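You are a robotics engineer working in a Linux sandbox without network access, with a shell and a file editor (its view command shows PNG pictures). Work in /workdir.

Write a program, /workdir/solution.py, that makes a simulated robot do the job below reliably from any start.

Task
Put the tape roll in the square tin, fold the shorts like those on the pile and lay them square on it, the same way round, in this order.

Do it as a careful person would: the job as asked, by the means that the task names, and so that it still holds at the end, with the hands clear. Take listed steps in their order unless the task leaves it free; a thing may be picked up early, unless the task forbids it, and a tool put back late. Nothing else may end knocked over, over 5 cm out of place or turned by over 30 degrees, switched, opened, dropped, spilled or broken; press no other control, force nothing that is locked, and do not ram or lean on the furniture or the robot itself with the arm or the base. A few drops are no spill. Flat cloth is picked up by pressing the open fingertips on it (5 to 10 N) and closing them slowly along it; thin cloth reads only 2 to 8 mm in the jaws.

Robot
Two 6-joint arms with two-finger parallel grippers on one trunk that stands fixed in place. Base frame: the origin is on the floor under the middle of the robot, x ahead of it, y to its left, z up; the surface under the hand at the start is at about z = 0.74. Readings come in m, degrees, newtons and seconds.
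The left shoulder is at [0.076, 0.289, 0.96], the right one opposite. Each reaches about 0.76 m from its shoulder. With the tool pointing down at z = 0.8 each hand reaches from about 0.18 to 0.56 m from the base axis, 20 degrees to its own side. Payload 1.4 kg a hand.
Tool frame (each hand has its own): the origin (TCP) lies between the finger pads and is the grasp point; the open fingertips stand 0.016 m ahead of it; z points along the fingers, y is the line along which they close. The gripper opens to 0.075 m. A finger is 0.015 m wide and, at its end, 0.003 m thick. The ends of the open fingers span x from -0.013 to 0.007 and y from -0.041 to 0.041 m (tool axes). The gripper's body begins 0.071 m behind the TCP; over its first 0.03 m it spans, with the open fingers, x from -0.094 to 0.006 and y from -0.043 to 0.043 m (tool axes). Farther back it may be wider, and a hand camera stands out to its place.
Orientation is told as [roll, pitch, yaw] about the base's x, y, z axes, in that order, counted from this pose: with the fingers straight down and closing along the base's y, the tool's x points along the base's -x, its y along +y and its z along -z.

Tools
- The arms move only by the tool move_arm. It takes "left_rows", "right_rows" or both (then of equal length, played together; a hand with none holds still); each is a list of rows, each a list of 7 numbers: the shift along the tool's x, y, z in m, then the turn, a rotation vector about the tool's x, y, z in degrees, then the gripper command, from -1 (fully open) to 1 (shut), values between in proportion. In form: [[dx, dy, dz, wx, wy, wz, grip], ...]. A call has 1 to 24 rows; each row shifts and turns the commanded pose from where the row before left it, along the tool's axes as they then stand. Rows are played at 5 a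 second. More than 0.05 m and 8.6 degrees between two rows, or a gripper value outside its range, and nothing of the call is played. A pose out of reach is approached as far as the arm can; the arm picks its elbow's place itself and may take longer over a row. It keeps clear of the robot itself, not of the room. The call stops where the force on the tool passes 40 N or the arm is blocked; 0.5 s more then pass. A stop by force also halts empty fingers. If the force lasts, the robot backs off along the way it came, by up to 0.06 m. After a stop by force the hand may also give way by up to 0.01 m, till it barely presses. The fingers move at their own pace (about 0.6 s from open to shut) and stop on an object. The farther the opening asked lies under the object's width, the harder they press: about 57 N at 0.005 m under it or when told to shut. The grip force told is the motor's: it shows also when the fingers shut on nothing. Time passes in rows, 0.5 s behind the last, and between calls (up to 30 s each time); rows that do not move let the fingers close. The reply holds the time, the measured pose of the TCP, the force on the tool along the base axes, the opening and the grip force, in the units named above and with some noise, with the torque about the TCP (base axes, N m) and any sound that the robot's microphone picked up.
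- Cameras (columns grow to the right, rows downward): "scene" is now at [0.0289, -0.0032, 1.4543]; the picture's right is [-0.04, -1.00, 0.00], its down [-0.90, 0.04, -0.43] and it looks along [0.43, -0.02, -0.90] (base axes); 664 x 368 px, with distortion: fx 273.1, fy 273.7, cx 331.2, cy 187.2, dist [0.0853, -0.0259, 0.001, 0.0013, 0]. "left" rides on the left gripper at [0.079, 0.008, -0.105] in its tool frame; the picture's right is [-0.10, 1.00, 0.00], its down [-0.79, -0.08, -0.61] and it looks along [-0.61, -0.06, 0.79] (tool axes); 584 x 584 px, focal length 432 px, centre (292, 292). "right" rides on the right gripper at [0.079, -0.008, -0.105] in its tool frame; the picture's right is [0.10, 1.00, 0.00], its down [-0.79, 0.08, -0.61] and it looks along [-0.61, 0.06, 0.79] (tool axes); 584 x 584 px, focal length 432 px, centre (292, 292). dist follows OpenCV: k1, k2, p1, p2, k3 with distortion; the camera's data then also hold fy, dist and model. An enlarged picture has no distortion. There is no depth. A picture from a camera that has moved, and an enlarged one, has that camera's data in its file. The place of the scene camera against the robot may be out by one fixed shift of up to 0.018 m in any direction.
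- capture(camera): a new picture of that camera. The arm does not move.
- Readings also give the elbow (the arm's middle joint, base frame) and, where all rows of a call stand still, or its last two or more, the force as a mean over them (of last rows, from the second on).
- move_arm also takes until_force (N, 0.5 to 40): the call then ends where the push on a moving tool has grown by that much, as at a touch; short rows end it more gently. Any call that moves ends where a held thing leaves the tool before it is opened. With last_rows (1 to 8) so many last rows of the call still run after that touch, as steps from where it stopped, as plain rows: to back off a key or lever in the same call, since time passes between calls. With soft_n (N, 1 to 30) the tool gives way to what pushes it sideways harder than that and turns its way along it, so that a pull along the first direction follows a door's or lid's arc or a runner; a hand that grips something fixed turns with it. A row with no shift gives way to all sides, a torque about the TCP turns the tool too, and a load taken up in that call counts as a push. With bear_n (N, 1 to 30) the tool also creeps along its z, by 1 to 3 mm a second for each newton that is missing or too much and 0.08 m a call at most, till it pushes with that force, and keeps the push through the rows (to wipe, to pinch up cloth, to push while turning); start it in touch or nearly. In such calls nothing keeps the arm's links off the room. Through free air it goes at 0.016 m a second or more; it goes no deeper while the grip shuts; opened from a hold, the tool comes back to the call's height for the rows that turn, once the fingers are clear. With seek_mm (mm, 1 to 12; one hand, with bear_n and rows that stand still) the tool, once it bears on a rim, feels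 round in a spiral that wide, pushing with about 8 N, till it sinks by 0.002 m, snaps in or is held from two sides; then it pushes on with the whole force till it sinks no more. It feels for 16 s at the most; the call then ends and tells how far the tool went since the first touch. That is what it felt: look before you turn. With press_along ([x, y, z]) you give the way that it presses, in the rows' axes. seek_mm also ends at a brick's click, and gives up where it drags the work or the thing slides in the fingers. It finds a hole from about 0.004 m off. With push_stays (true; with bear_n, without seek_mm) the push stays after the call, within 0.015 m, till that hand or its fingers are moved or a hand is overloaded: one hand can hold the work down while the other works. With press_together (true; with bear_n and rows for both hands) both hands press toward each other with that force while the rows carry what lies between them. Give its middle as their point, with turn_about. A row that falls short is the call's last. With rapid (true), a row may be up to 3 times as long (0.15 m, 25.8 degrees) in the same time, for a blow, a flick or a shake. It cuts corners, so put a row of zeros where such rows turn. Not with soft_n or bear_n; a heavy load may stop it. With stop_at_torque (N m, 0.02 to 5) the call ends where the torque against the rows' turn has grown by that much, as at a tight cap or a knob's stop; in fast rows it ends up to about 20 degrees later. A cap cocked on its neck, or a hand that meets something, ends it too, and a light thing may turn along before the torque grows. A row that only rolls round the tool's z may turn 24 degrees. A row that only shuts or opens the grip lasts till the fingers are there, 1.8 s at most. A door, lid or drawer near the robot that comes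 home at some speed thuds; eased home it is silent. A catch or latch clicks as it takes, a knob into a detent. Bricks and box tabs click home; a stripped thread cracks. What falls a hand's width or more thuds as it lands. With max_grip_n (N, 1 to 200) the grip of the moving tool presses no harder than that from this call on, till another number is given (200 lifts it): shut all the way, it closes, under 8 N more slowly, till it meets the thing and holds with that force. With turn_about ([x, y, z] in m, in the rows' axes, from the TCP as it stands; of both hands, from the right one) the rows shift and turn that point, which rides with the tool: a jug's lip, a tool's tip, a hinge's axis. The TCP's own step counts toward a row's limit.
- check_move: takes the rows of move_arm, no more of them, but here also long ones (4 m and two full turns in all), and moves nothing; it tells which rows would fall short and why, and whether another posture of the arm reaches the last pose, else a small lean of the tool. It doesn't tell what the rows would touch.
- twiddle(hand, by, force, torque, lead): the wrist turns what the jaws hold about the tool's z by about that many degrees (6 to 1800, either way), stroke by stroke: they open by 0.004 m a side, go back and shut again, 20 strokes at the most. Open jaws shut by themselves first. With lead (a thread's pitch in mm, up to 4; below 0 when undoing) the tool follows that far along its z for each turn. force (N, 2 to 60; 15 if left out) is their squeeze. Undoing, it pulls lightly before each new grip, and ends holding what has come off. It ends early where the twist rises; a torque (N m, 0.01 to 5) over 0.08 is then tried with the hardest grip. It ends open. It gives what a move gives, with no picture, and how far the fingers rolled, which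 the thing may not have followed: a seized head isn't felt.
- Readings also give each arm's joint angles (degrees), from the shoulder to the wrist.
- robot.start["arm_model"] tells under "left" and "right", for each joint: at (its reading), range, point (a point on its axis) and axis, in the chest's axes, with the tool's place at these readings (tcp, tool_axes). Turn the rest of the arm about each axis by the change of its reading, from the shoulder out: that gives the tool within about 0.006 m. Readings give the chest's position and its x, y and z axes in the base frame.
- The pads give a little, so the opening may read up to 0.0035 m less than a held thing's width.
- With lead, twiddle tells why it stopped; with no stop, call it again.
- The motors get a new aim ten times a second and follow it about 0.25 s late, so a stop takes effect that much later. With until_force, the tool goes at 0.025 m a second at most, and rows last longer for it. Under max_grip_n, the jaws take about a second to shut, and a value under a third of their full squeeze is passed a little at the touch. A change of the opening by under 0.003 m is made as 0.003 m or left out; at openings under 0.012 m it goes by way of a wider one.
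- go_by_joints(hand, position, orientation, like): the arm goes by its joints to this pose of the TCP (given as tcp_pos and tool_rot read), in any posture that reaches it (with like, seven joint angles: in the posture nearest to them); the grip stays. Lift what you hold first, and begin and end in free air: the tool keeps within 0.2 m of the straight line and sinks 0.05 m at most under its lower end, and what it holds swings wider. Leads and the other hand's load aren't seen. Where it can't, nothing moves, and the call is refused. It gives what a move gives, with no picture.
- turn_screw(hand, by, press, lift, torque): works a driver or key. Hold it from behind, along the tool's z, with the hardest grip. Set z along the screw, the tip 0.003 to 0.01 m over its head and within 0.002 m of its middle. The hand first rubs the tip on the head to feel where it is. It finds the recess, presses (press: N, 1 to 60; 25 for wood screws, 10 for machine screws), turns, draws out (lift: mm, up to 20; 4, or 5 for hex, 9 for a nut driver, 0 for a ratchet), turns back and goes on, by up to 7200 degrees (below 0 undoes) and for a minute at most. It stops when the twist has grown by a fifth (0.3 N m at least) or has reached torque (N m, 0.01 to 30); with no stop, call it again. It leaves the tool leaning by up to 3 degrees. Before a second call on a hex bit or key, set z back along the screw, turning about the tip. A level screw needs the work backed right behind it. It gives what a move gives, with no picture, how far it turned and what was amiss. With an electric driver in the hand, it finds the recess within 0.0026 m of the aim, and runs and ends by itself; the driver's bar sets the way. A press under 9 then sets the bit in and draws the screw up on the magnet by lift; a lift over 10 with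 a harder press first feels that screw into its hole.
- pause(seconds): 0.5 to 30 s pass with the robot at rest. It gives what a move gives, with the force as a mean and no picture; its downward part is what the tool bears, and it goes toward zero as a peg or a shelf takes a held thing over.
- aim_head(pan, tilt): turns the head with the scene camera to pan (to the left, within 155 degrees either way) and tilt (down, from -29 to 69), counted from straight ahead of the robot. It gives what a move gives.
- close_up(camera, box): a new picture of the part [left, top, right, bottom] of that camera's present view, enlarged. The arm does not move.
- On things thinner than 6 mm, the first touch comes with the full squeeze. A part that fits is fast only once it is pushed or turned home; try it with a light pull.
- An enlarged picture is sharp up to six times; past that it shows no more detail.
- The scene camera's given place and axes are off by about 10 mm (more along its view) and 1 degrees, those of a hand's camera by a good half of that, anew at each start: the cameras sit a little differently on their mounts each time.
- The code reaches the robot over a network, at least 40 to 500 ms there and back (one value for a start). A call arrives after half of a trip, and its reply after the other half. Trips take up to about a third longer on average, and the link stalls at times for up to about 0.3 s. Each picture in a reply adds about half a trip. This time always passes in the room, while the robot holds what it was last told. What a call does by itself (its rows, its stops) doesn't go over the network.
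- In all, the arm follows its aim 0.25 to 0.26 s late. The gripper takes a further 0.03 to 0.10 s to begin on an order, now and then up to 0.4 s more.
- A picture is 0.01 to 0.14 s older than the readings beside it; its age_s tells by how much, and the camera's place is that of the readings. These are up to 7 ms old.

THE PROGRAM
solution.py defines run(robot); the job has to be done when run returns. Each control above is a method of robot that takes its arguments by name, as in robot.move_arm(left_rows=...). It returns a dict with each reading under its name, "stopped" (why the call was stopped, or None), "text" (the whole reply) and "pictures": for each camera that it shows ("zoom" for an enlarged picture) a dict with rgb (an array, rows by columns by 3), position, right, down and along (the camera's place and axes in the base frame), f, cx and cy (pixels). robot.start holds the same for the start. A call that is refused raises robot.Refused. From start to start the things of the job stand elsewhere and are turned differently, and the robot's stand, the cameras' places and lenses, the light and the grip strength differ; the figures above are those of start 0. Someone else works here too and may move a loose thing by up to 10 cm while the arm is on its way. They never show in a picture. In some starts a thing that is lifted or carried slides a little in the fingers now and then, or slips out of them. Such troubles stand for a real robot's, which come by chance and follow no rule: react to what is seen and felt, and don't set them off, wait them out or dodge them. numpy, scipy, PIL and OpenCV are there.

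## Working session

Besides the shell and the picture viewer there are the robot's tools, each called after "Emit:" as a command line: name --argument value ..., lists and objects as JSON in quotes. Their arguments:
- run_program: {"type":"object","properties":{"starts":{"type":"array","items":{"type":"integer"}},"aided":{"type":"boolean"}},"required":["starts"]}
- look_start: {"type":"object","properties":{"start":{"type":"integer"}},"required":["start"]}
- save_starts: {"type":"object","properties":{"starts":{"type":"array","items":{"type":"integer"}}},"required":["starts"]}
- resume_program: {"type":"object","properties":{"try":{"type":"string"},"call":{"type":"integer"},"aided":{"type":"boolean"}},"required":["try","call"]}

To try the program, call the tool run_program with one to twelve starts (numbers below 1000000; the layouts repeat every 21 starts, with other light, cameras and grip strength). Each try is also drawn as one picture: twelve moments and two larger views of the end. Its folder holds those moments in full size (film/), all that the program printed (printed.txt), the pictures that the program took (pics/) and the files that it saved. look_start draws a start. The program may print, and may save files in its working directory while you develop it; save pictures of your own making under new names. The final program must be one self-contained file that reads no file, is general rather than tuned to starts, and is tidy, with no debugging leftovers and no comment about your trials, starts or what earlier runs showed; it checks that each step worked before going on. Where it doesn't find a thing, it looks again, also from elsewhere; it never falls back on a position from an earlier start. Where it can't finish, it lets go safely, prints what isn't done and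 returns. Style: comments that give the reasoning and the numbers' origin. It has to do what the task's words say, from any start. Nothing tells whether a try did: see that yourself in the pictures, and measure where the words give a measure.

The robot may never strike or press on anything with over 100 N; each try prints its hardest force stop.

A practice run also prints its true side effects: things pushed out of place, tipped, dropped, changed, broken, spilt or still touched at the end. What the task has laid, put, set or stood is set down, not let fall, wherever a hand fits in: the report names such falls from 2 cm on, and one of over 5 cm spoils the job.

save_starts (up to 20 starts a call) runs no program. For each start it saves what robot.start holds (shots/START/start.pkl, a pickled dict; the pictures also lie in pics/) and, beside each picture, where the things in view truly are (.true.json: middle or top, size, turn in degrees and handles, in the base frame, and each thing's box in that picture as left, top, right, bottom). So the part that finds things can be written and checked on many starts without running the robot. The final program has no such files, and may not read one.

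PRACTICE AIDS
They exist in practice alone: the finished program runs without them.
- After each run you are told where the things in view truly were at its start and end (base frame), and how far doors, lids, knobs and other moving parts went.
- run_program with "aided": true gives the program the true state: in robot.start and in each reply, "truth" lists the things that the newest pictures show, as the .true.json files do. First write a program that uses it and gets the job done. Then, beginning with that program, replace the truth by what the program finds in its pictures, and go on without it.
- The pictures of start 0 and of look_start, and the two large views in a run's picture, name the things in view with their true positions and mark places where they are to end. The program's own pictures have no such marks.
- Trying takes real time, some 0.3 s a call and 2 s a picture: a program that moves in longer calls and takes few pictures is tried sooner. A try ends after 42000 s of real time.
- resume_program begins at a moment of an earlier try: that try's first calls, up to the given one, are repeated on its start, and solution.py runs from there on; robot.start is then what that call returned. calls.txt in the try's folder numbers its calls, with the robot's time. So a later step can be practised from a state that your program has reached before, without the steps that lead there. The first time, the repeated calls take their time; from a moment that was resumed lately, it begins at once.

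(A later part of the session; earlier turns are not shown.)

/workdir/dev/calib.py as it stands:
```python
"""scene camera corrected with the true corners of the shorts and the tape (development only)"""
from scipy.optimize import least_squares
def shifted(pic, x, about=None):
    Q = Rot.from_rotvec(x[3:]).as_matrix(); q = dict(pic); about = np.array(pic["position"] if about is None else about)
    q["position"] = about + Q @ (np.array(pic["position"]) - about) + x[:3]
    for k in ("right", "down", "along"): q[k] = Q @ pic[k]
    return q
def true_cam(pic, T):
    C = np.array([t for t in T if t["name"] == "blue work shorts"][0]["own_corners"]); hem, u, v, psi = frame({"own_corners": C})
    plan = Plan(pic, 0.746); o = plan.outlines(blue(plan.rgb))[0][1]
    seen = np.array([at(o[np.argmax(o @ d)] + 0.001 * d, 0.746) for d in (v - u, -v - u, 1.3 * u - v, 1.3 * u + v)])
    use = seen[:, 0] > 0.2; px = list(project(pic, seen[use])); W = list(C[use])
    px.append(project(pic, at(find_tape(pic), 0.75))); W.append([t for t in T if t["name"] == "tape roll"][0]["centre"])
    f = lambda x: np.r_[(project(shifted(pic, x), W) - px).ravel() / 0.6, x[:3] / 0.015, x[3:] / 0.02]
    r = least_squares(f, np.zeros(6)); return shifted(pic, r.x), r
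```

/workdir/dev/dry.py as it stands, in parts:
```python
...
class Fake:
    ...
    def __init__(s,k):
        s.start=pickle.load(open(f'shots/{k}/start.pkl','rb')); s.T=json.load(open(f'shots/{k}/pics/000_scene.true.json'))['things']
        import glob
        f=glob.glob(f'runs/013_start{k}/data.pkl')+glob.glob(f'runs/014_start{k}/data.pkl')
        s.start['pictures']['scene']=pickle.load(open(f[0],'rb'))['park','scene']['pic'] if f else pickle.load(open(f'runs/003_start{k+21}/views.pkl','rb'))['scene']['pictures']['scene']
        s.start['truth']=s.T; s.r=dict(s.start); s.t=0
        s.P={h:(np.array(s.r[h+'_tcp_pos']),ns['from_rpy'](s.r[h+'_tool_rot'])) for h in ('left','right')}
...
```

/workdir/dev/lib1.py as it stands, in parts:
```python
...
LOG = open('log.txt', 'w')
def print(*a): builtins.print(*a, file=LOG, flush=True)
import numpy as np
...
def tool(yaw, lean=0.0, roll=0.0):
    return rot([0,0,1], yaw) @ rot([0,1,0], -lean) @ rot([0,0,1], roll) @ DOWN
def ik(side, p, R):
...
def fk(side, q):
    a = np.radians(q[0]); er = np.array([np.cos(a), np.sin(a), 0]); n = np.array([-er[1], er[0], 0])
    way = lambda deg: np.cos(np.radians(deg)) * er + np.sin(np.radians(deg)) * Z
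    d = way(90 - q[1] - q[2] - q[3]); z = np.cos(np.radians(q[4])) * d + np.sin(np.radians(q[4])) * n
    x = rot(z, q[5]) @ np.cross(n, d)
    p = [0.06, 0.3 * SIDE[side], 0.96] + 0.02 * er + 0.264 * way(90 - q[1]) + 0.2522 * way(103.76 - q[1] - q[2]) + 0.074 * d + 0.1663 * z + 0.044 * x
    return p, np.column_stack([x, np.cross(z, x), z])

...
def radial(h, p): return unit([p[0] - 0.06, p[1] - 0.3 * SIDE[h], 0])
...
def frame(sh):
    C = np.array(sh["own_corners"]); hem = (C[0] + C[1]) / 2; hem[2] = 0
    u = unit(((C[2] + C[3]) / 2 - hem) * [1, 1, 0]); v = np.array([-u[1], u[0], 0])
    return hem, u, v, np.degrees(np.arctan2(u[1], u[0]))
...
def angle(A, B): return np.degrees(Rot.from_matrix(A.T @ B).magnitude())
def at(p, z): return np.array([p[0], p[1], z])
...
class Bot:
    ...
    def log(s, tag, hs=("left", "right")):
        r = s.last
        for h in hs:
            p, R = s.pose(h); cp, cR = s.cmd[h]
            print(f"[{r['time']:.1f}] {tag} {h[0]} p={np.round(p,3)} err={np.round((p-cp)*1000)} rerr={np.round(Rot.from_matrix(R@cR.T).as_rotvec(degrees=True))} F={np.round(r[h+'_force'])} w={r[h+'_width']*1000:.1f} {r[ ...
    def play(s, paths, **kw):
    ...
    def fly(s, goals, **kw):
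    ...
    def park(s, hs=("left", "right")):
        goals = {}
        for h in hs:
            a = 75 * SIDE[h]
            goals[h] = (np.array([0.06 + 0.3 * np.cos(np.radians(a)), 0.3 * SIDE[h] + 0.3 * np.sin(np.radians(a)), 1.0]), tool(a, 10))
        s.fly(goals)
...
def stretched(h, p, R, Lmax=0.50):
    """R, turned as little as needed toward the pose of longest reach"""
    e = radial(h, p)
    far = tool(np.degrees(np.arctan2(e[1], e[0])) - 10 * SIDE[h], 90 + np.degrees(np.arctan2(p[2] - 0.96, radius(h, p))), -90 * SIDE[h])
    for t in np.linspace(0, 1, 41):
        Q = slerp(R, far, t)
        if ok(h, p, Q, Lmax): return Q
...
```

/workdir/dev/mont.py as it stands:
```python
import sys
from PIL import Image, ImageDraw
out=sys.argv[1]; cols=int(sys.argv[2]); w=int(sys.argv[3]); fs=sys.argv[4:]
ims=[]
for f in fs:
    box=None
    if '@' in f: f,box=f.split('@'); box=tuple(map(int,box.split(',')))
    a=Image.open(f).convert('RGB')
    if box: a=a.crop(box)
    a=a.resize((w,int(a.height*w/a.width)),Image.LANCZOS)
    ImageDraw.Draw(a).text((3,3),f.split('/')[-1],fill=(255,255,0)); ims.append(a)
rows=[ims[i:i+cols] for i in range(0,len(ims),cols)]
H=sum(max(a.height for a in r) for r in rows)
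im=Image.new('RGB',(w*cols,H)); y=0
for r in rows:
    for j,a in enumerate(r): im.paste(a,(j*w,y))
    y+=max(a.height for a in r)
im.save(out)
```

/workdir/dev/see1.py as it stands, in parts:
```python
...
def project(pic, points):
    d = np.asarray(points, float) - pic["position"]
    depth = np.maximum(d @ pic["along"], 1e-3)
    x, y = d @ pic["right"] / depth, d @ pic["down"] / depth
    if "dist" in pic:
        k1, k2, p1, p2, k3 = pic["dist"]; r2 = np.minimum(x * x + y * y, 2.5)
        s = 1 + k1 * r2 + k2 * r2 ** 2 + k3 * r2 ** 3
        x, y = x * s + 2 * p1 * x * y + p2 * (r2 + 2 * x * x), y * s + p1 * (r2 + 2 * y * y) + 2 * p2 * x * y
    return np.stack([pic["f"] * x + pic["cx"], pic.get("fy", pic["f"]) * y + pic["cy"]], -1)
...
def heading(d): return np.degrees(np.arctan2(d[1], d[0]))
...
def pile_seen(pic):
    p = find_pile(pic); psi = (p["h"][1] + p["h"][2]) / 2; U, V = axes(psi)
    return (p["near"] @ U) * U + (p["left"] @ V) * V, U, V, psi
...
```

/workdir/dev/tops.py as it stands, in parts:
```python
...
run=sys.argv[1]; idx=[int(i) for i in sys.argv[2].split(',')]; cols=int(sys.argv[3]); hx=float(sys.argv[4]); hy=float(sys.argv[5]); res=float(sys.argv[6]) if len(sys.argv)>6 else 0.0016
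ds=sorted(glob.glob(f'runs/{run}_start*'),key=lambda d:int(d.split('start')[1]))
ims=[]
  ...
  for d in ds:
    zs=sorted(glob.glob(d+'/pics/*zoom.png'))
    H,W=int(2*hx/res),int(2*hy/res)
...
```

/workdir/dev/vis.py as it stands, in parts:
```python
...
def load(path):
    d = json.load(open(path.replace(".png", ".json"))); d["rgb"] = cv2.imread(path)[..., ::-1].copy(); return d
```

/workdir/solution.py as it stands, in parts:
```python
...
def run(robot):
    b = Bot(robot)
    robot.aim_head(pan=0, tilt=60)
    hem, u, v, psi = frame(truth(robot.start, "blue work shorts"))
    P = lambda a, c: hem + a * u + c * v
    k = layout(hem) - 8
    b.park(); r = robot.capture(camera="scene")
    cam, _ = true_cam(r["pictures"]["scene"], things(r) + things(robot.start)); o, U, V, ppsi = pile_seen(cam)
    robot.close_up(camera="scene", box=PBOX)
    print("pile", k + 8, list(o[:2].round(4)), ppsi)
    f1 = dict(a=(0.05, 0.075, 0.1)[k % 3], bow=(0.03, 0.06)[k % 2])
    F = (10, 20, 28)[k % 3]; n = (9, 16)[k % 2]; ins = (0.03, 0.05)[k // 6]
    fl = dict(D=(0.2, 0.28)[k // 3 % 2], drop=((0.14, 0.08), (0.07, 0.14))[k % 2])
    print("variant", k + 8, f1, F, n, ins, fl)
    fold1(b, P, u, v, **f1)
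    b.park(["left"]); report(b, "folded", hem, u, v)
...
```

View /workdir/m0.png

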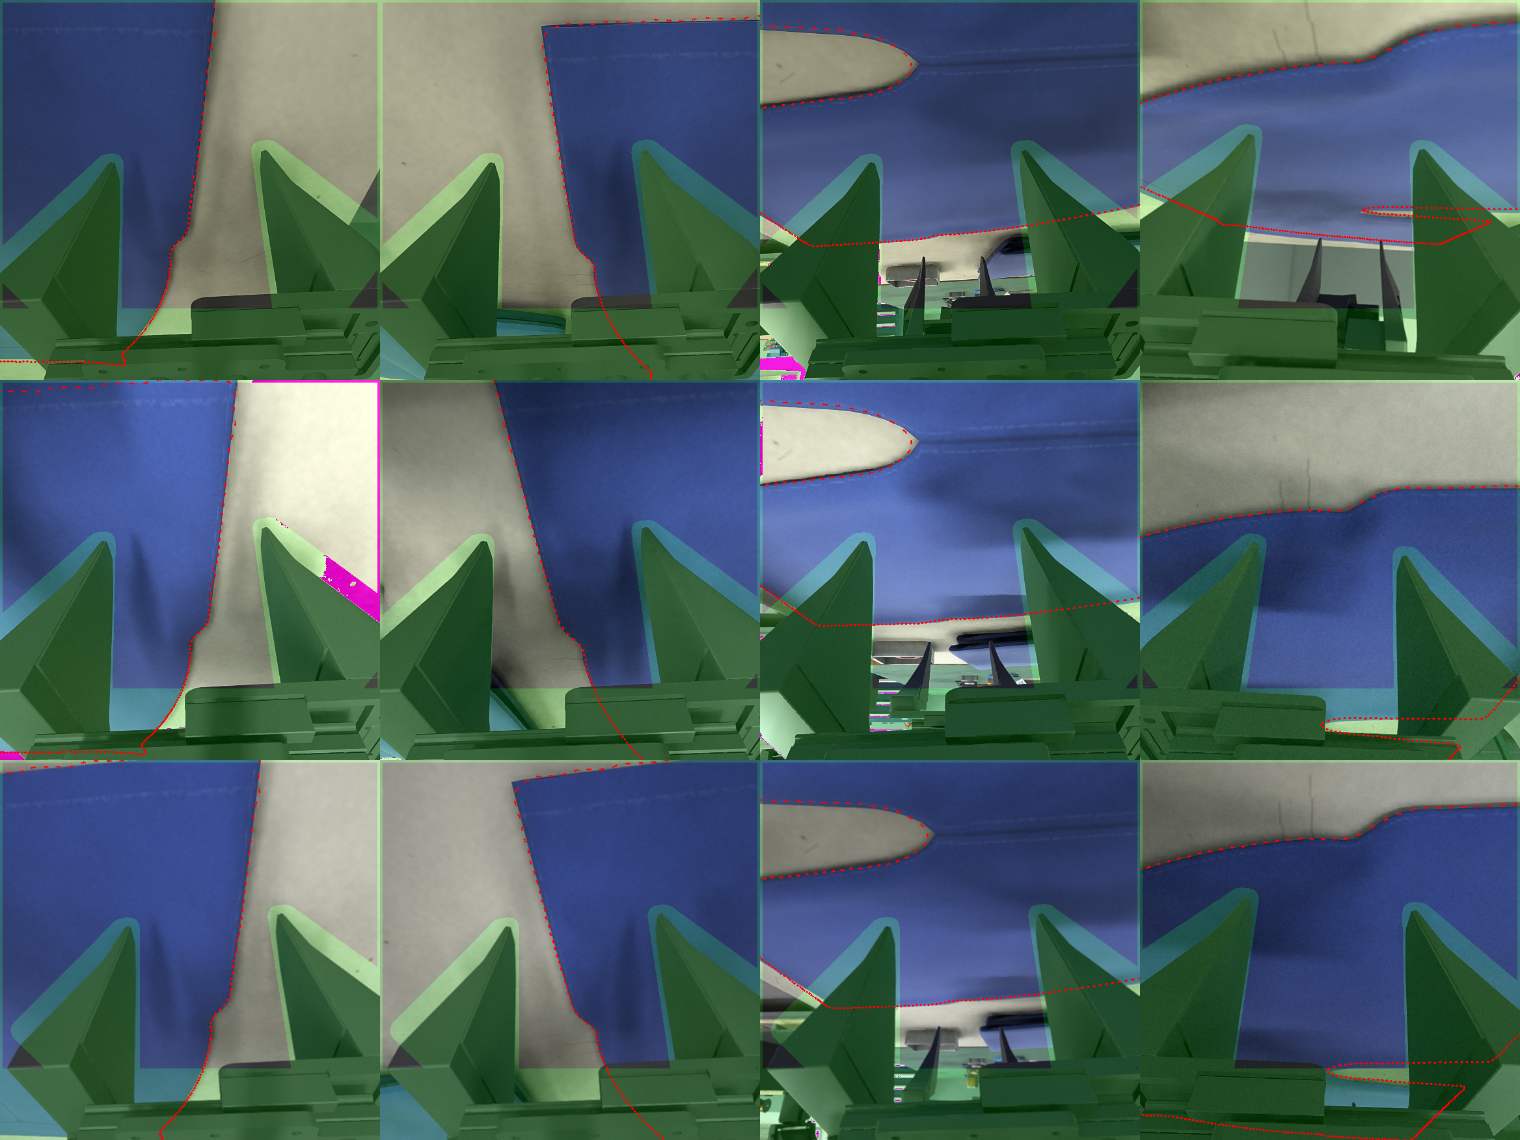

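```bash
cd /workdir && cat > dev/piles.py <<'E'
"""piles.py run idx cols : top-down views in the pile's frame from the idx-th zooms"""
import sys, glob, json, re, numpy as np, cv2
sys.path.insert(0,'dev'); from vis import *
run=sys.argv[1]; idx=[int(i) for i in sys.argv[2].split(',')]; cols=int(sys.argv[3]); res=float(sys.argv[4]) if len(sys.argv)>4 else 0.0016
ds=sorted(glob.glob(f'runs/{run}_start*'),key=lambda d:int(d.split('start')[1])); ims=[]
for i in idx:
  for d in ds:
    zs=sorted(glob.glob(d+'/pics/*zoom.png')); pic=load(zs[i])
    l=[l for l in open(d+'/log.txt') if l.startswith('pile ')][0].replace('np.float64','')
    _,x,y,a=map(float,re.findall(r'-?\d+\.?\d*',l)[:4]); a=np.radians(a); U=np.array([np.cos(a),np.sin(a),0]); V=np.array([-U[1],U[0],0]); o=np.array([x,y,0.772])
    B,A=np.meshgrid(np.arange(0.08,-0.4,-res),np.arange(0.36,-0.07,-res)); W=o+A[...,None]*U+B[...,None]*V-pic['position']
    z=W@pic['along']; im=cv2.remap(pic['rgb'],np.float32(W@pic['right']/z*pic['f']+pic['cx']),np.float32(W@pic['down']/z*pic['f']+pic['cy']),cv2.INTER_LINEAR)
    im=np.clip(255*(im/255.)**0.8*1.35,0,255).astype(np.uint8)
    cv2.rectangle(im,(int(0.08/res),int(0.105/res)),(int(0.38/res),int(0.36/res)),(255,255,0),1)
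    cv2.putText(im,d.split('start')[1],(3,14),0,0.5,(255,0,0),2); ims.append(im)
while len(ims)%cols: ims.append(np.zeros_like(ims[0]))
cv2.imwrite('m0.png',np.vstack([np.hstack(ims[i:i+cols]) for i in range(0,len(ims),cols)])[...,::-1])
E
python dev/piles.py 014 -1 4 0.0014 && cp m0.png m1.png && python dev/piles.py 014 0 6 0.0022
```

```text
(no output)
```

View /workdir/m1.png

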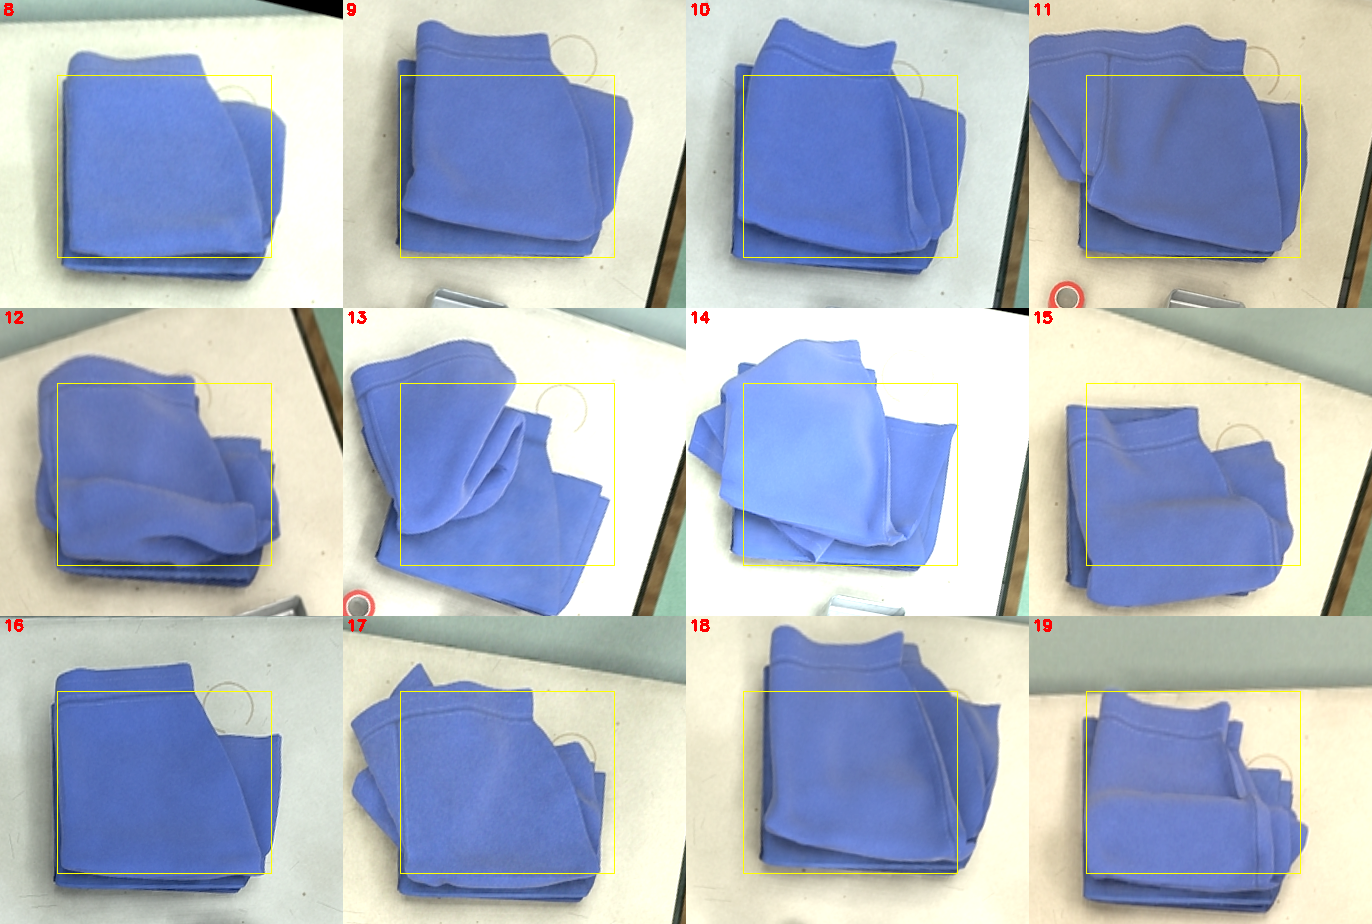

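View /workdir/m0.png

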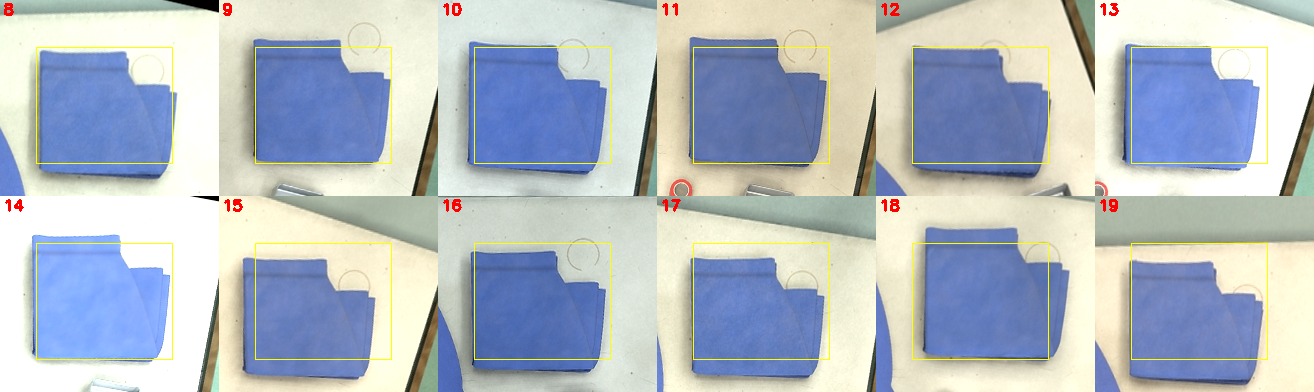

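```bash
cd /workdir && grep -n -A22 "def pinch" dev/lib0.py | head -50; grep -l "left the tool" runs/0{0,10,11}*/printed.txt runs/0{0,10,11}*/log.txt 2>/dev/null; cat runs/014_start15/calls.txt | cut -c1-150 | tail -16; for k in 8 9 10 11 12 14 15 16 17 18 19; do echo $k $(grep -E "\] (hang|flung) l" runs/014_start$k/log.txt | cut -c1-75); done
```

```text
108:def pinch(b, goals, ztouch=0.757, force=7, n=10, start=-1.0):
109-    b.go({h: (np.array([p[0], p[1], ztouch + 0.012]), R, start) for h, (p, R) in goals.items()}, step=0.03)
110-    b.log("above", goals)
111-    wig = lambda h, i, g: (b.cmd[h][0] + b.cmd[h][1][:, 0] * 0.0002 * (i % 2), b.cmd[h][1], g)
112-    gs = [start] * 5 + list(np.linspace(start, 1, n)) + [1.0] * 3
113-    b.play({h: [wig(h, i + 1, g) for i, g in enumerate(gs)] for h in goals}, bear_n=force)
114-    b.log("shut", goals)
115-    for h in goals: b.cmd[h] = (np.array([*b.cmd[h][0][:2], b.pose(h)[0][2]]), b.cmd[h][1])
116-def look(b, tag, zoom=None):
117-    r = b.robot.capture(camera="scene") if zoom is None else b.robot.close_up(camera="scene", box=zoom)
118-    for t in things(r):
119-        if "blue work" in t["name"]: print("T", tag, {k: t[k] for k in ("centre", "own_corners", "neck", "top_z", "lies_open")})
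120-    return r
121-
122-Z = np.array([0, 0, 1.0])
123-def frame(sh):
124-    C = np.array(sh["own_corners"]); hem = (C[0] + C[1]) / 2; hem[2] = 0
125-    u = unit(((C[2] + C[3]) / 2 - hem) * [1, 1, 0]); v = np.array([-u[1], u[0], 0])
126-    return hem, u, v, np.degrees(np.arctan2(u[1], u[0]))
127-def give(h, p, F):
128-    r = np.hypot(p[0] - 0.06, p[1] - 0.3 * SIDE[h])
129-    return 0.005 + F / np.interp(r, [0.2, 0.31, 0.37, 0.5, 0.62], [1200, 800, 550, 340, 280])
130-def gripval(w):
runs/009_start1/printed.txt
runs/011_start9/printed.txt
14 33.8 s move_arm
15 34.0 s capture
16 36.7 s move_arm
17 38.0 s move_arm
18 43.8 s move_arm
19 45.5 s move_arm
20 49.6 s move_arm
21 49.8 s capture
22 51.6 s move_arm
23 51.8 s close_up
24 54.1 s move_arm
25 54.2 s capture
26 54.4 s capture
27 56.8 s move_arm
28 60.5 s move_arm
29 60.6 s close_up
8 [63.3] hang l p=[ 0.534 -0.006 1.07 ] err=[ -3. -1. -17.] rerr=[ 1. 2. - [65.2] flung l p=[0.729 0.039 0.856] err=[ -3. -0. -10.] rerr=[ 1. 1. -0.
9 [63.5] hang l p=[ 0.297 -0.254 1.079] err=[-0. -0. -8.] rerr=[ 1. 1. -1.] [65.3] flung l p=[ 0.49 -0.217 0.853] err=[ -3. -2. -23.] rerr=[ 2. 2.
10 [69.3] hang l p=[ 0.414 -0.148 1.073] err=[ -1. -7. -14.] rerr=[ 1. 1. - [70.7] flung l p=[ 0.613 -0.119 0.858] err=[-0. -1. -8.] rerr=[ 2. 0. -2.
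11 [88.0] hang l p=[ 0.334 -0.114 1.072] err=[ 1. 3. -15.] rerr=[ 1. 2. - [89.9] flung l p=[ 0.612 -0.05 0.85 ] err=[ 5. 8. -26.] rerr=[ 2. 3.
12 [54.2] hang l p=[ 0.424 -0.01 1.058] err=[ -8. 5. -29.] rerr=[ 3. 4. - [56.1] flung l p=[ 0.698 -0.088 0.854] err=[ -3. -0. -12.] rerr=[ 1. 1.
14 [60.1] hang l p=[ 0.424 -0.174 1.073] err=[ -4. -2. -15.] rerr=[ 1. 1. - [62.0] flung l p=[ 0.62 -0.136 0.852] err=[ -4. -0. -14.] rerr=[ 1. 1.
15 [49.6] hang l p=[ 0.355 -0.287 1.075] err=[ -3. -4. -12.] rerr=[ 2. 1. - [51.6] flung l p=[ 0.547 -0.266 0.856] err=[-11. 1. -20.] rerr=[ 2. 2.
16 [65.8] hang l p=[ 0.358 -0.184 1.081] err=[-3. -3. -6.] rerr=[ 0. 1. -2.] [67.5] flung l p=[ 0.556 -0.191 0.859] err=[-4. 2. -7.] rerr=[ 0. 1. -2.
17 [50.3] hang l p=[ 0.301 -0.162 1.072] err=[ -5. -0. -15.] rerr=[ 2. 1. - [51.8] flung l p=[ 0.579 -0.155 0.844] err=[ -7. 3. -32.] rerr=[ 3. 2.
18 [61.2] hang l p=[ 0.343 -0.199 1.078] err=[-6. -6. -9.] rerr=[-1. 1. -3.] [63.1] flung l p=[ 0.618 -0.163 0.852] err=[ -9. -7. -14.] rerr=[ 0. 0.
19 [63.3] hang l p=[ 0.47 -0.016 1.079] err=[ -6. -11. -8.] rerr=[-0. 1. - [65.2] flung l p=[0.75 0.002 0.845] err=[ -5. -10. -31.] rerr=[ 0. 2. -3.
```

```bash
cd /workdir && python dev/mont.py m0.png 4 380 $(for k in 8 9 16 19; do ls runs/014_start$k/pics/*zoom.png | tail -2 | head -1; done) $(for k in 8 9 16 19; do echo $(ls runs/014_start$k/pics/*scene.png | tail -1)@200,30,600,300; done) $(for k in 8 16; do ls runs/014_start$k/pics/*left.png | tail -1;  ls runs/014_start$k/pics/*right.png | tail -1; done); python - <<'E'
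import pickle,numpy as np
for k in range(8,20):
    D=pickle.load(open(f'/workdir/runs/013_start{k}/data.pkl','rb'))
    out=[]
    for n in ('tape roll','square tin','blue work shorts'):
        c0=[t for t in D['start'] if t['name']==n][0]['centre']
        for key in (('a','scene'),('a','right'),('b','right'),('b','scene')):
            t=[t for t in D[key]['truth'] if t['name']==n]
            if t and not (n=='tape roll' and key[0]=='b'): out.append((n[:4],round(float(np.linalg.norm(np.array(t[0]['centre'])-c0)),3)))
    print(k,[o for o in out if o[1]>0.003])
print([t for t in D['start'] if 'blue' in t['name']])
E
```

```text
8 []
9 []
10 []
11 []
12 []
13 []
14 []
15 []
16 []
17 []
18 []
19 []
[{'name': 'blue work shorts', 'centre': [0.532, 0.313, 0.743], 'corners': [[0.756, 0.527, 0.751], [0.268, 0.609, 0.747], [0.321, -0.023, 0.746], [0.789, 0.135, 0.747]], 'top_z': 0.758, 'own_corners': [[0.268, 0.609, 0.747], [0.321, -0.023, 0.746], [0.789, 0.135, 0.747], [0.756, 0.527, 0.751]], 'lies_open': 1.0, 'neck': [0.773, 0.333, 0.742]}]
```

View /workdir/m0.png

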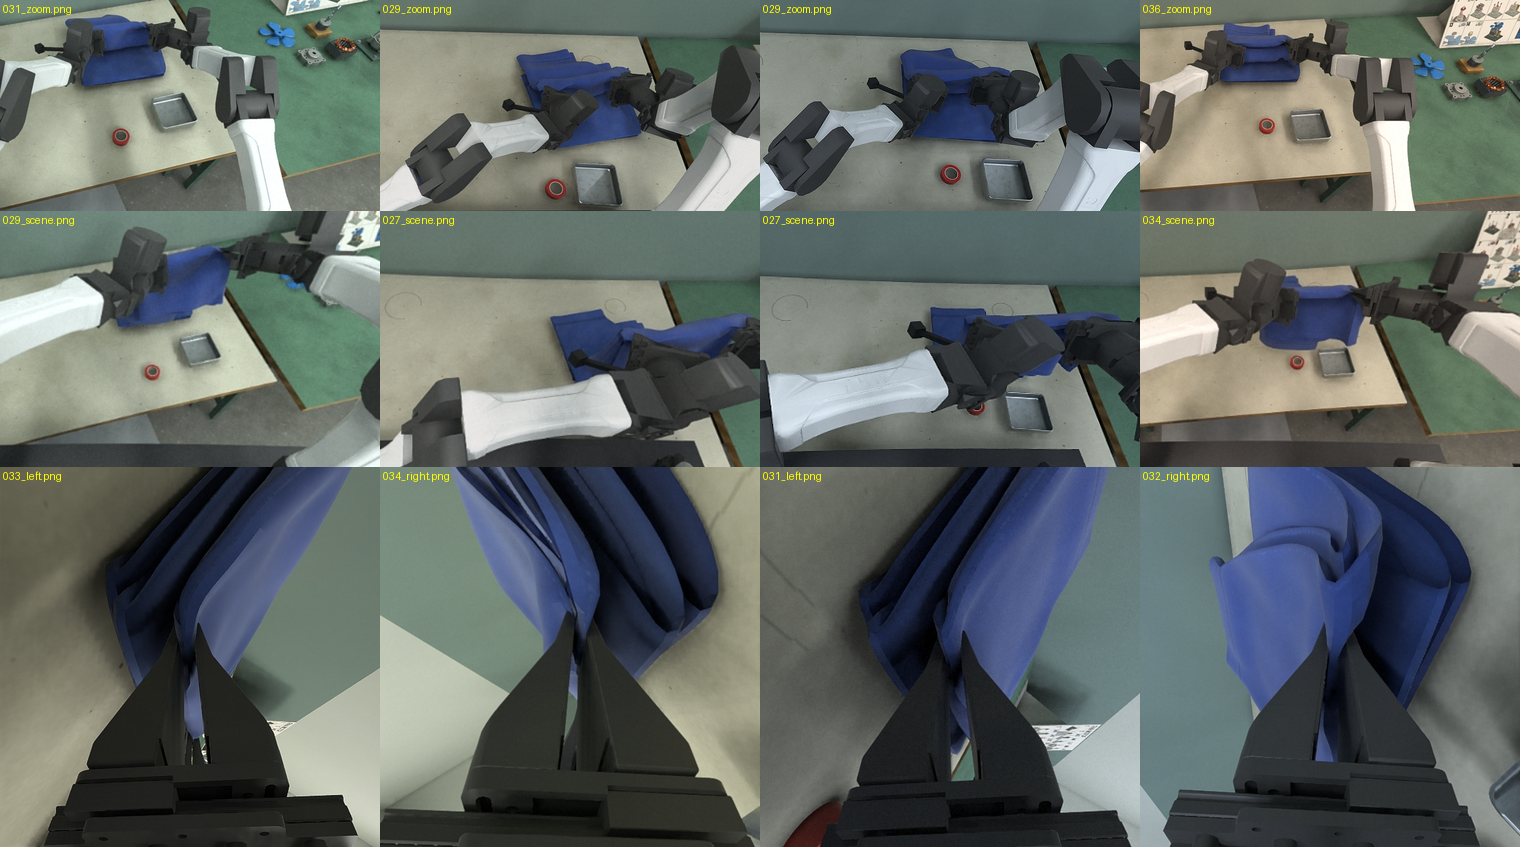

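```bash
cd /workdir && cat > dev/q5.py <<'E'

def run(robot):
    b = Bot(robot); b.park(["right"])
    def test(tag, A, B):
        b.fly({"left": A}); t = b.last["time"]
        b.play({"left": [(*(B if i % 2 == 0 else A), 1.0) for i in range(24)]}, rapid=True)
        print(tag, np.round(ik("left", *B)[0] - ik("left", *A)[0]), round(ik("left", *B)[1], 3), round(np.linalg.norm(A[0] - B[0]), 3), round(angle(A[1], B[1])), "s/row", round((b.last["time"] - t - 0.7) / 24, 3))
    R = tool(0, 90, -90)
    for L in (0.44, 0.48, 0.50, 0.511):
        x = next(x for x in np.arange(0.6, 0.9, 0.001) if ik("left", [x, 0.3, 1.06], R)[1] > L - 0.001)
        for D in (0.08, 0.145): test("reach", (np.array([x - D, 0.3, 1.06]), R), (np.array([x, 0.3, 1.06]), R))
    q = np.array([0, 10, 110, 0, 0, 0.])
    for j in range(6):
        for a in ((8, 13) if j < 3 else (15, 25)): test(f"J{j+1}", fk("left", q), fk("left", q - a * np.eye(6)[j]))
E
cat dev/lib1.py dev/q5.py > solution.py; cat > /tmp/sm.py <<'E'
import pickle,glob,json
exec(open('/workdir/dev/lib1.py').read().replace("def print","def _print")); exec(open('/workdir/dev/see1.py').read()); exec(open('/workdir/dev/calib.py').read())
L={}
for k in range(20):
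    T=json.load(open(f'shots/{k}/pics/000_scene.true.json'))['things']
    pic=pickle.load(open(f'runs/013_start{k}/data.pkl','rb'))['park','scene']['pic'] if k>=8 else pickle.load(open(f'runs/003_start{k+21}/views.pkl','rb'))['scene']['pictures']['scene']
    cam,_=true_cam(pic,T); o,U,V,pp=pile_seen(cam); hem,u,v,psi=frame([t for t in T if t['name']=='blue work shorts'][0])
    out=[]
    for h,c in (('left',0.025),('right',0.26)):
        out.append(next(round(s,3) for s in np.arange(0.4,-0.1,-0.005) if stretched(h,at(o+s*U-c*V,1.03)-0.014*radial(h,o+s*U-c*V),tool(0,80),0.505) is not None))
    L[k]=dict(o=o,ppsi=pp,hem=hem,psi=psi,tape=[t for t in T if t['name']=='tape roll'][0]['centre'],tin=[t for t in T if t['name']=='square tin'][0])
    print(k,o[:2].round(3),round(pp),'shorts',hem[:2].round(3),round(psi),'smax',out,'radial',round(heading(radial('left',o+out[0]*U))))
pickle.dump(L,open('dev/layouts.pkl','wb'))
E
python /tmp/sm.py
```

```text
0 [ 0.539 -0.18 ] 3 shorts [0.296 0.198] -3 smax [np.float64(0.12), np.float64(0.28)] radial -38
1 [ 0.49 -0.08] 0 shorts [0.269 0.255] -3 smax [np.float64(0.235), np.float64(0.345)] radial -30
2 [ 0.418 -0.134] 0 shorts [0.275 0.266] -13 smax [np.float64(0.275), np.float64(0.4)] radial -34
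3 [ 0.458 -0.174] 3 shorts [0.214 0.186] -3 smax [np.float64(0.21), np.float64(0.36)] radial -37
4 [ 0.566 -0.043] -11 shorts [0.286 0.28 ] -4 smax [np.float64(0.17), np.float64(0.33)] radial -29
5 [ 0.492 -0.046] -14 shorts [0.214 0.282] -3 smax [np.float64(0.23), np.float64(0.4)] radial -32
6 [ 0.517 -0.215] 16 shorts [0.296 0.16 ] 2 smax [np.float64(0.14), np.float64(0.255)] radial -39
7 [ 0.572 -0.015] 11 shorts [0.277 0.29 ] 10 smax [np.float64(0.205), np.float64(0.215)] radial -21
8 [0.586 0.032] 13 shorts [0.246 0.276] 14 smax [np.float64(0.215), np.float64(0.19)] radial -17
9 [ 0.348 -0.218] 11 shorts [0.187 0.174] -3 smax [np.float64(0.33), np.float64(0.4)] radial -37
10 [ 0.468 -0.11 ] 7 shorts [0.271 0.274] -3 smax [np.float64(0.255), np.float64(0.34)] radial -30
11 [ 0.462 -0.064] 12 shorts [0.255 0.306] 1 smax [np.float64(0.31), np.float64(0.325)] radial -23
12 [ 0.65  -0.049] -15 shorts [0.306 0.226] 5 smax [np.float64(0.09), np.float64(0.26)] radial -29
13 [ 0.433 -0.188] 21 shorts [0.194 0.184] 4 smax [np.float64(0.305), np.float64(0.335)] radial -30
14 [ 0.478 -0.139] 11 shorts [0.282 0.234] 0 smax [np.float64(0.24), np.float64(0.32)] radial -31
15 [ 0.422 -0.254] 5 shorts [0.294 0.173] -13 smax [np.float64(0.175), np.float64(0.375)] radial -45
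16 [ 0.417 -0.16 ] -3 shorts [0.212 0.166] -5 smax [np.float64(0.245), np.float64(0.4)] radial -38
17 [ 0.439 -0.137] 1 shorts [0.243 0.248] -9 smax [np.float64(0.25), np.float64(0.39)] radial -34
18 [ 0.481 -0.151] 8 shorts [0.228 0.203] -1 smax [np.float64(0.215), np.float64(0.325)] radial -34
19 [0.642 0.031] 3 shorts [0.294 0.293] 5 smax [np.float64(0.14), np.float64(0.18)] radial -20
```

Emit:
run_program --starts '[8]' --aided true

```text
start 8: the program ran to its end; ended at 162 s after 41 calls; force stops 0; side effects: none; picture: runs/015_start8/film.png
truly, at the start (base frame, m): tape roll middle [0.397, -0.055, 0.749], turned 12.0 degrees; tin top [0.491, -0.241, 0.744], turned -76.0 degrees; blue work shorts middle [0.477, 0.333, 0.743], its own corners (two of the hem, then the upper outer ends) [[0.17, 0.584, 0.747], [0.322, -0.032, 0.746], [0.759, 0.198, 0.747], [0.665, 0.579, 0.751]], the middle of its top edge [0.712, 0.39, 0.742], 100% lying open; square tin middle [0.491, -0.241, 0.755], turned -76.0 degrees
truly, at the end (base frame, m): tape roll middle [0.397, -0.055, 0.749], turned 12.0 degrees; tin top [0.491, -0.241, 0.744], turned -76.0 degrees; blue work shorts middle [0.477, 0.333, 0.743], its own corners (two of the hem, then the upper outer ends) [[0.17, 0.584, 0.747], [0.322, -0.032, 0.746], [0.759, 0.198, 0.747], [0.665, 0.579, 0.751]], the middle of its top edge [0.712, 0.39, 0.742], 100% lying open
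```

```bash
cd /workdir && cat runs/015_start8/log.txt | cut -c1-200
```

```text
reach [  1.  16. -28.  11.  -1.   0.] 0.439 0.08 0 s/row 0.204
reach [  2.  28. -45.  17.  -2.   0.] 0.439 0.145 0 s/row 0.233
reach [  1.  19. -34.  15.  -1.   0.] 0.48 0.08 0 s/row 0.2
reach [  2.  31. -54.  23.  -2.   0.] 0.48 0.145 0 s/row 0.333
reach [  1.  22. -41.  19.  -1.   0.] 0.499 0.08 0 s/row 0.246
reach [  1.  35. -63.  28.  -1.   0.] 0.499 0.145 0 s/row 0.454
reach [  1.  26. -49.  23.  -1.   0.] 0.51 0.08 0 s/row 0.367
reach [  1.  39. -71.  32.  -1.   0.] 0.51 0.145 0 s/row 0.662
J1 [-8.  0. -0.  0. -0.  0.] 0.345 0.069 8 s/row 0.2
J1 [-13.   0.   0.   0.   0.  -0.] 0.345 0.112 13 s/row 0.208
J2 [ 0. -8.  0. -0.  0.  0.] 0.345 0.066 8 s/row 0.204
J2 [  0. -13.   0.  -0.   0.   0.] 0.345 0.108 13 s/row 0.2
J3 [ 0.  0. -8. -0.  0.  0.] 0.371 0.068 8 s/row 0.2
J3 [  0.   0. -13.  -0.   0.   0.] 0.386 0.11 13 s/row 0.2
J4 [  0.   0.  -0. -15.   0.   0.] 0.345 0.064 15 s/row 0.204
J4 [  0.  -0.   0. -25.   0.   0.] 0.345 0.106 25 s/row 0.204
J5 [ -0.   0.   0.   0. -15.  -0.] 0.345 0.043 15 s/row 0.204
J5 [  0.   0.   0.   0. -25.   0.] 0.345 0.072 25 s/row 0.2
J6 [  0.   0.  -0.   0.   0. -15.] 0.345 0.011 15 s/row 0.204
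J6 [  0.   0.   0.  -0.   0. -25.] 0.345 0.019 25 s/row 0.2
```

```bash
cd /workdir && cat > dev/chain.py <<'E'
import numpy as np, cv2
def sim(rowsets,L=0.26,h0=0.30,damp=1.0,N=13,dt=0.002,T=2.4):
    B=len(rowsets); l=L/N; x=np.zeros((B,N+1,2)); x[:,:,1]=h0-l*np.arange(N+1); v=np.zeros_like(x); hand=x[:,0].copy(); out=[]
    ts=np.arange(0,T,dt); aims=np.zeros((B,len(ts),2))
    for b,rows in enumerate(rowsets):
        c=np.vstack([[0,0],np.cumsum(rows,0)])+[0,h0]
        for j in (0,1): aims[b,:,j]=np.interp(ts,0.2*np.arange(len(c)),c[:,j])
    w=np.ones(N+1); w[0]=0
    for k,t in enumerate(ts):
        hand+= (aims[:,k]-hand)*dt/0.07
        v[:,:,1]-=9.81*dt; v*=1-damp*dt; p=x+v*dt; p[:,0]=hand
        bend=p[:,:-2]+p[:,2:]-2*p[:,1:-1]; f=0.01*bend; p[:,1:-1]+=2*f; p[:,:-2]-=f; p[:,2:]-=f; p[:,0]=hand
        for it in range(12):
            for s in (0,1):
                i=np.arange(s,N,2); d=p[:,i+1]-p[:,i]; n=np.linalg.norm(d,axis=-1,keepdims=True); c=d*(1-l/n)/(w[i]+w[i+1])[None,:,None]
                p[:,i]+=c*w[i][None,:,None]; p[:,i+1]-=c*w[i+1][None,:,None]
        pen=np.maximum(0,-p[:,:,1]); p[:,:,1]+=pen; p[:,:,0]-=np.clip(p[:,:,0]-x[:,:,0],-pen,pen)
        v=(p-x)/dt; x=p
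        if k%50==0: out.append(x.copy())
    return np.array(out)
if __name__=='__main__':
    S=[[(.1,0),(.1,0),(0,-.14),(0,-.08)],[(.08,0),(.08,0),(0,-.07),(0,-.02)],[(-.06,0),(-.06,0),(.06,0),(.06,0),(0,-.1),(0,-.03)],
       [(-.08,0),(-.08,0),(.08,0),(.08,0),(0,-.1),(0,-.06)],[(-.07,0),(-.11,0),(.11,0),(.07,0),(0,-.14),(0,-.04)],[(-.07,0),(-.11,0),(.11,0),(.07,-.03),(0,-.14),(0,-.02)]]
    ims=[]
    for damp in (0.5,2.5):
        o=sim(S,damp=damp); row=[]
        for b,rows in enumerate(S):
            im=np.full((200,260,3),255,np.uint8); e=np.sum(rows,0)[0]
            for k in range(len(o)):
                P=((o[k,b]-[e,0])*[450,-450]+[140,180]).astype(np.int32); cv2.polylines(im,[P],False,(255-10*k,0,10*k),1,cv2.LINE_AA)
            cv2.putText(im,f"{o[-1,b,-1,0]-e:.3f}",(3,14),0,0.5,(0,0,0)); row.append(im)
        ims.append(np.hstack(row))
    cv2.imwrite('m0.png',np.vstack(ims))
E
python dev/chain.py
```

```text
(no output)
```

View /workdir/m0.png

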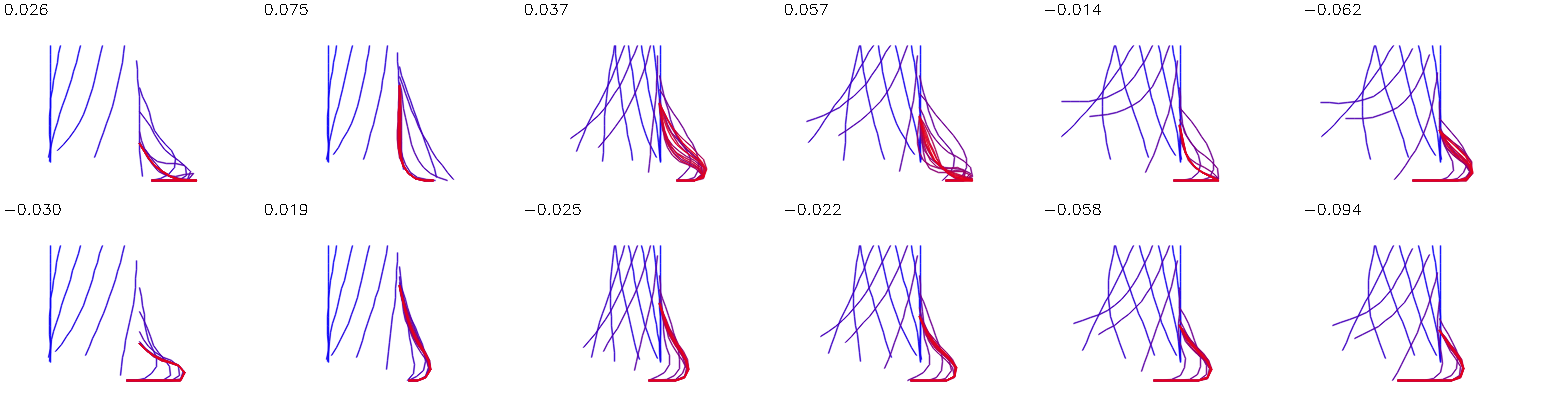

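```bash
cd /workdir && cat > /tmp/o.py <<'E'
import sys,itertools; sys.path.insert(0,'dev'); from chain import *
heads={'plain.16':[(0,0),(0,0),(.08,0),(.08,0)],'plain.2':[(0,0),(0,0),(.13,0),(.07,0)],'pump.12':[(-.06,0),(-.06,0),(.06,0),(.06,0)],'pump.18':[(-.07,0),(-.11,0),(.11,0),(.07,0)],'pump.18up':[(-.07,0),(-.11,0),(.11,0),(.07,0.05)]}
for name,H in heads.items():
    tails=[[(a,-d1),(bk,-d2),(0,-d3)] for a in (0,-0.03) for d1 in (0,0.03,0.06) for d2 in (0.06,0.1,0.14) for d3 in (0,0.04,0.08) for bk in (0,) if d1+d2+d3<=0.23]
    S=[H+t for t in tails]; e=np.sum(H,0)[0]; res=[]
    for L in (0.26,0.2):
        for damp in (0.5,2.0): res.append(sim(S,L=L,damp=damp,T=2.2)[-1,:,-1,0]-e)
    res=np.array(res).T
    for i in np.argsort(-(res[:,:2].min(1)+0.7*res[:,2:].min(1)))[:4]: print(name,tails[i],res[i].round(3))
E
python /tmp/o.py
```

```text
plain.16 [(0, -0.03), (0, -0.14), (0, -0.04)] [0.142 0.105 0.08  0.081]
plain.16 [(0, -0.03), (0, -0.14), (0, 0)] [0.141 0.105 0.075 0.078]
plain.16 [(0, 0), (0, -0.14), (0, -0.08)] [0.14  0.108 0.061 0.067]
plain.16 [(0, 0), (0, -0.14), (0, -0.04)] [0.134 0.106 0.05  0.062]
plain.2 [(0, -0.06), (0, -0.14), (0, 0)] [0.148 0.104 0.088 0.092]
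plain.2 [(0, -0.03), (0, -0.14), (0, -0.04)] [0.14  0.112 0.064 0.076]
plain.2 [(0, -0.03), (0, -0.14), (0, 0)] [0.136 0.109 0.059 0.072]
plain.2 [(-0.03, -0.06), (0, -0.14), (0, 0)] [0.139 0.109 0.058 0.068]
pump.12 [(0, -0.03), (0, -0.14), (0, -0.04)] [0.166 0.116 0.081 0.087]
pump.12 [(0, 0), (0, -0.14), (0, -0.08)] [0.161 0.124 0.061 0.073]
pump.12 [(0, -0.03), (0, -0.14), (0, 0)] [0.154 0.116 0.07  0.081]
pump.12 [(-0.03, -0.06), (0, -0.14), (0, 0)] [0.153 0.098 0.075 0.075]
pump.18 [(0, 0), (0, -0.14), (0, -0.08)] [0.167 0.159 0.065 0.083]
pump.18 [(0, -0.03), (0, -0.14), (0, -0.04)] [0.174 0.136 0.076 0.096]
pump.18 [(-0.03, -0.06), (0, -0.14), (0, 0)] [0.155 0.135 0.069 0.086]
pump.18 [(0, -0.03), (0, -0.14), (0, 0)] [0.15  0.132 0.053 0.081]
pump.18up [(0, -0.06), (0, -0.14), (0, 0)] [0.12  0.116 0.004 0.047]
pump.18up [(0, 0), (0, -0.14), (0, -0.08)] [ 0.114  0.122 -0.034  0.019]
pump.18up [(0, -0.03), (0, -0.14), (0, -0.04)] [ 0.113  0.124 -0.033  0.027]
pump.18up [(-0.03, -0.06), (0, -0.14), (0, 0)] [ 0.092  0.108 -0.025  0.015]
```

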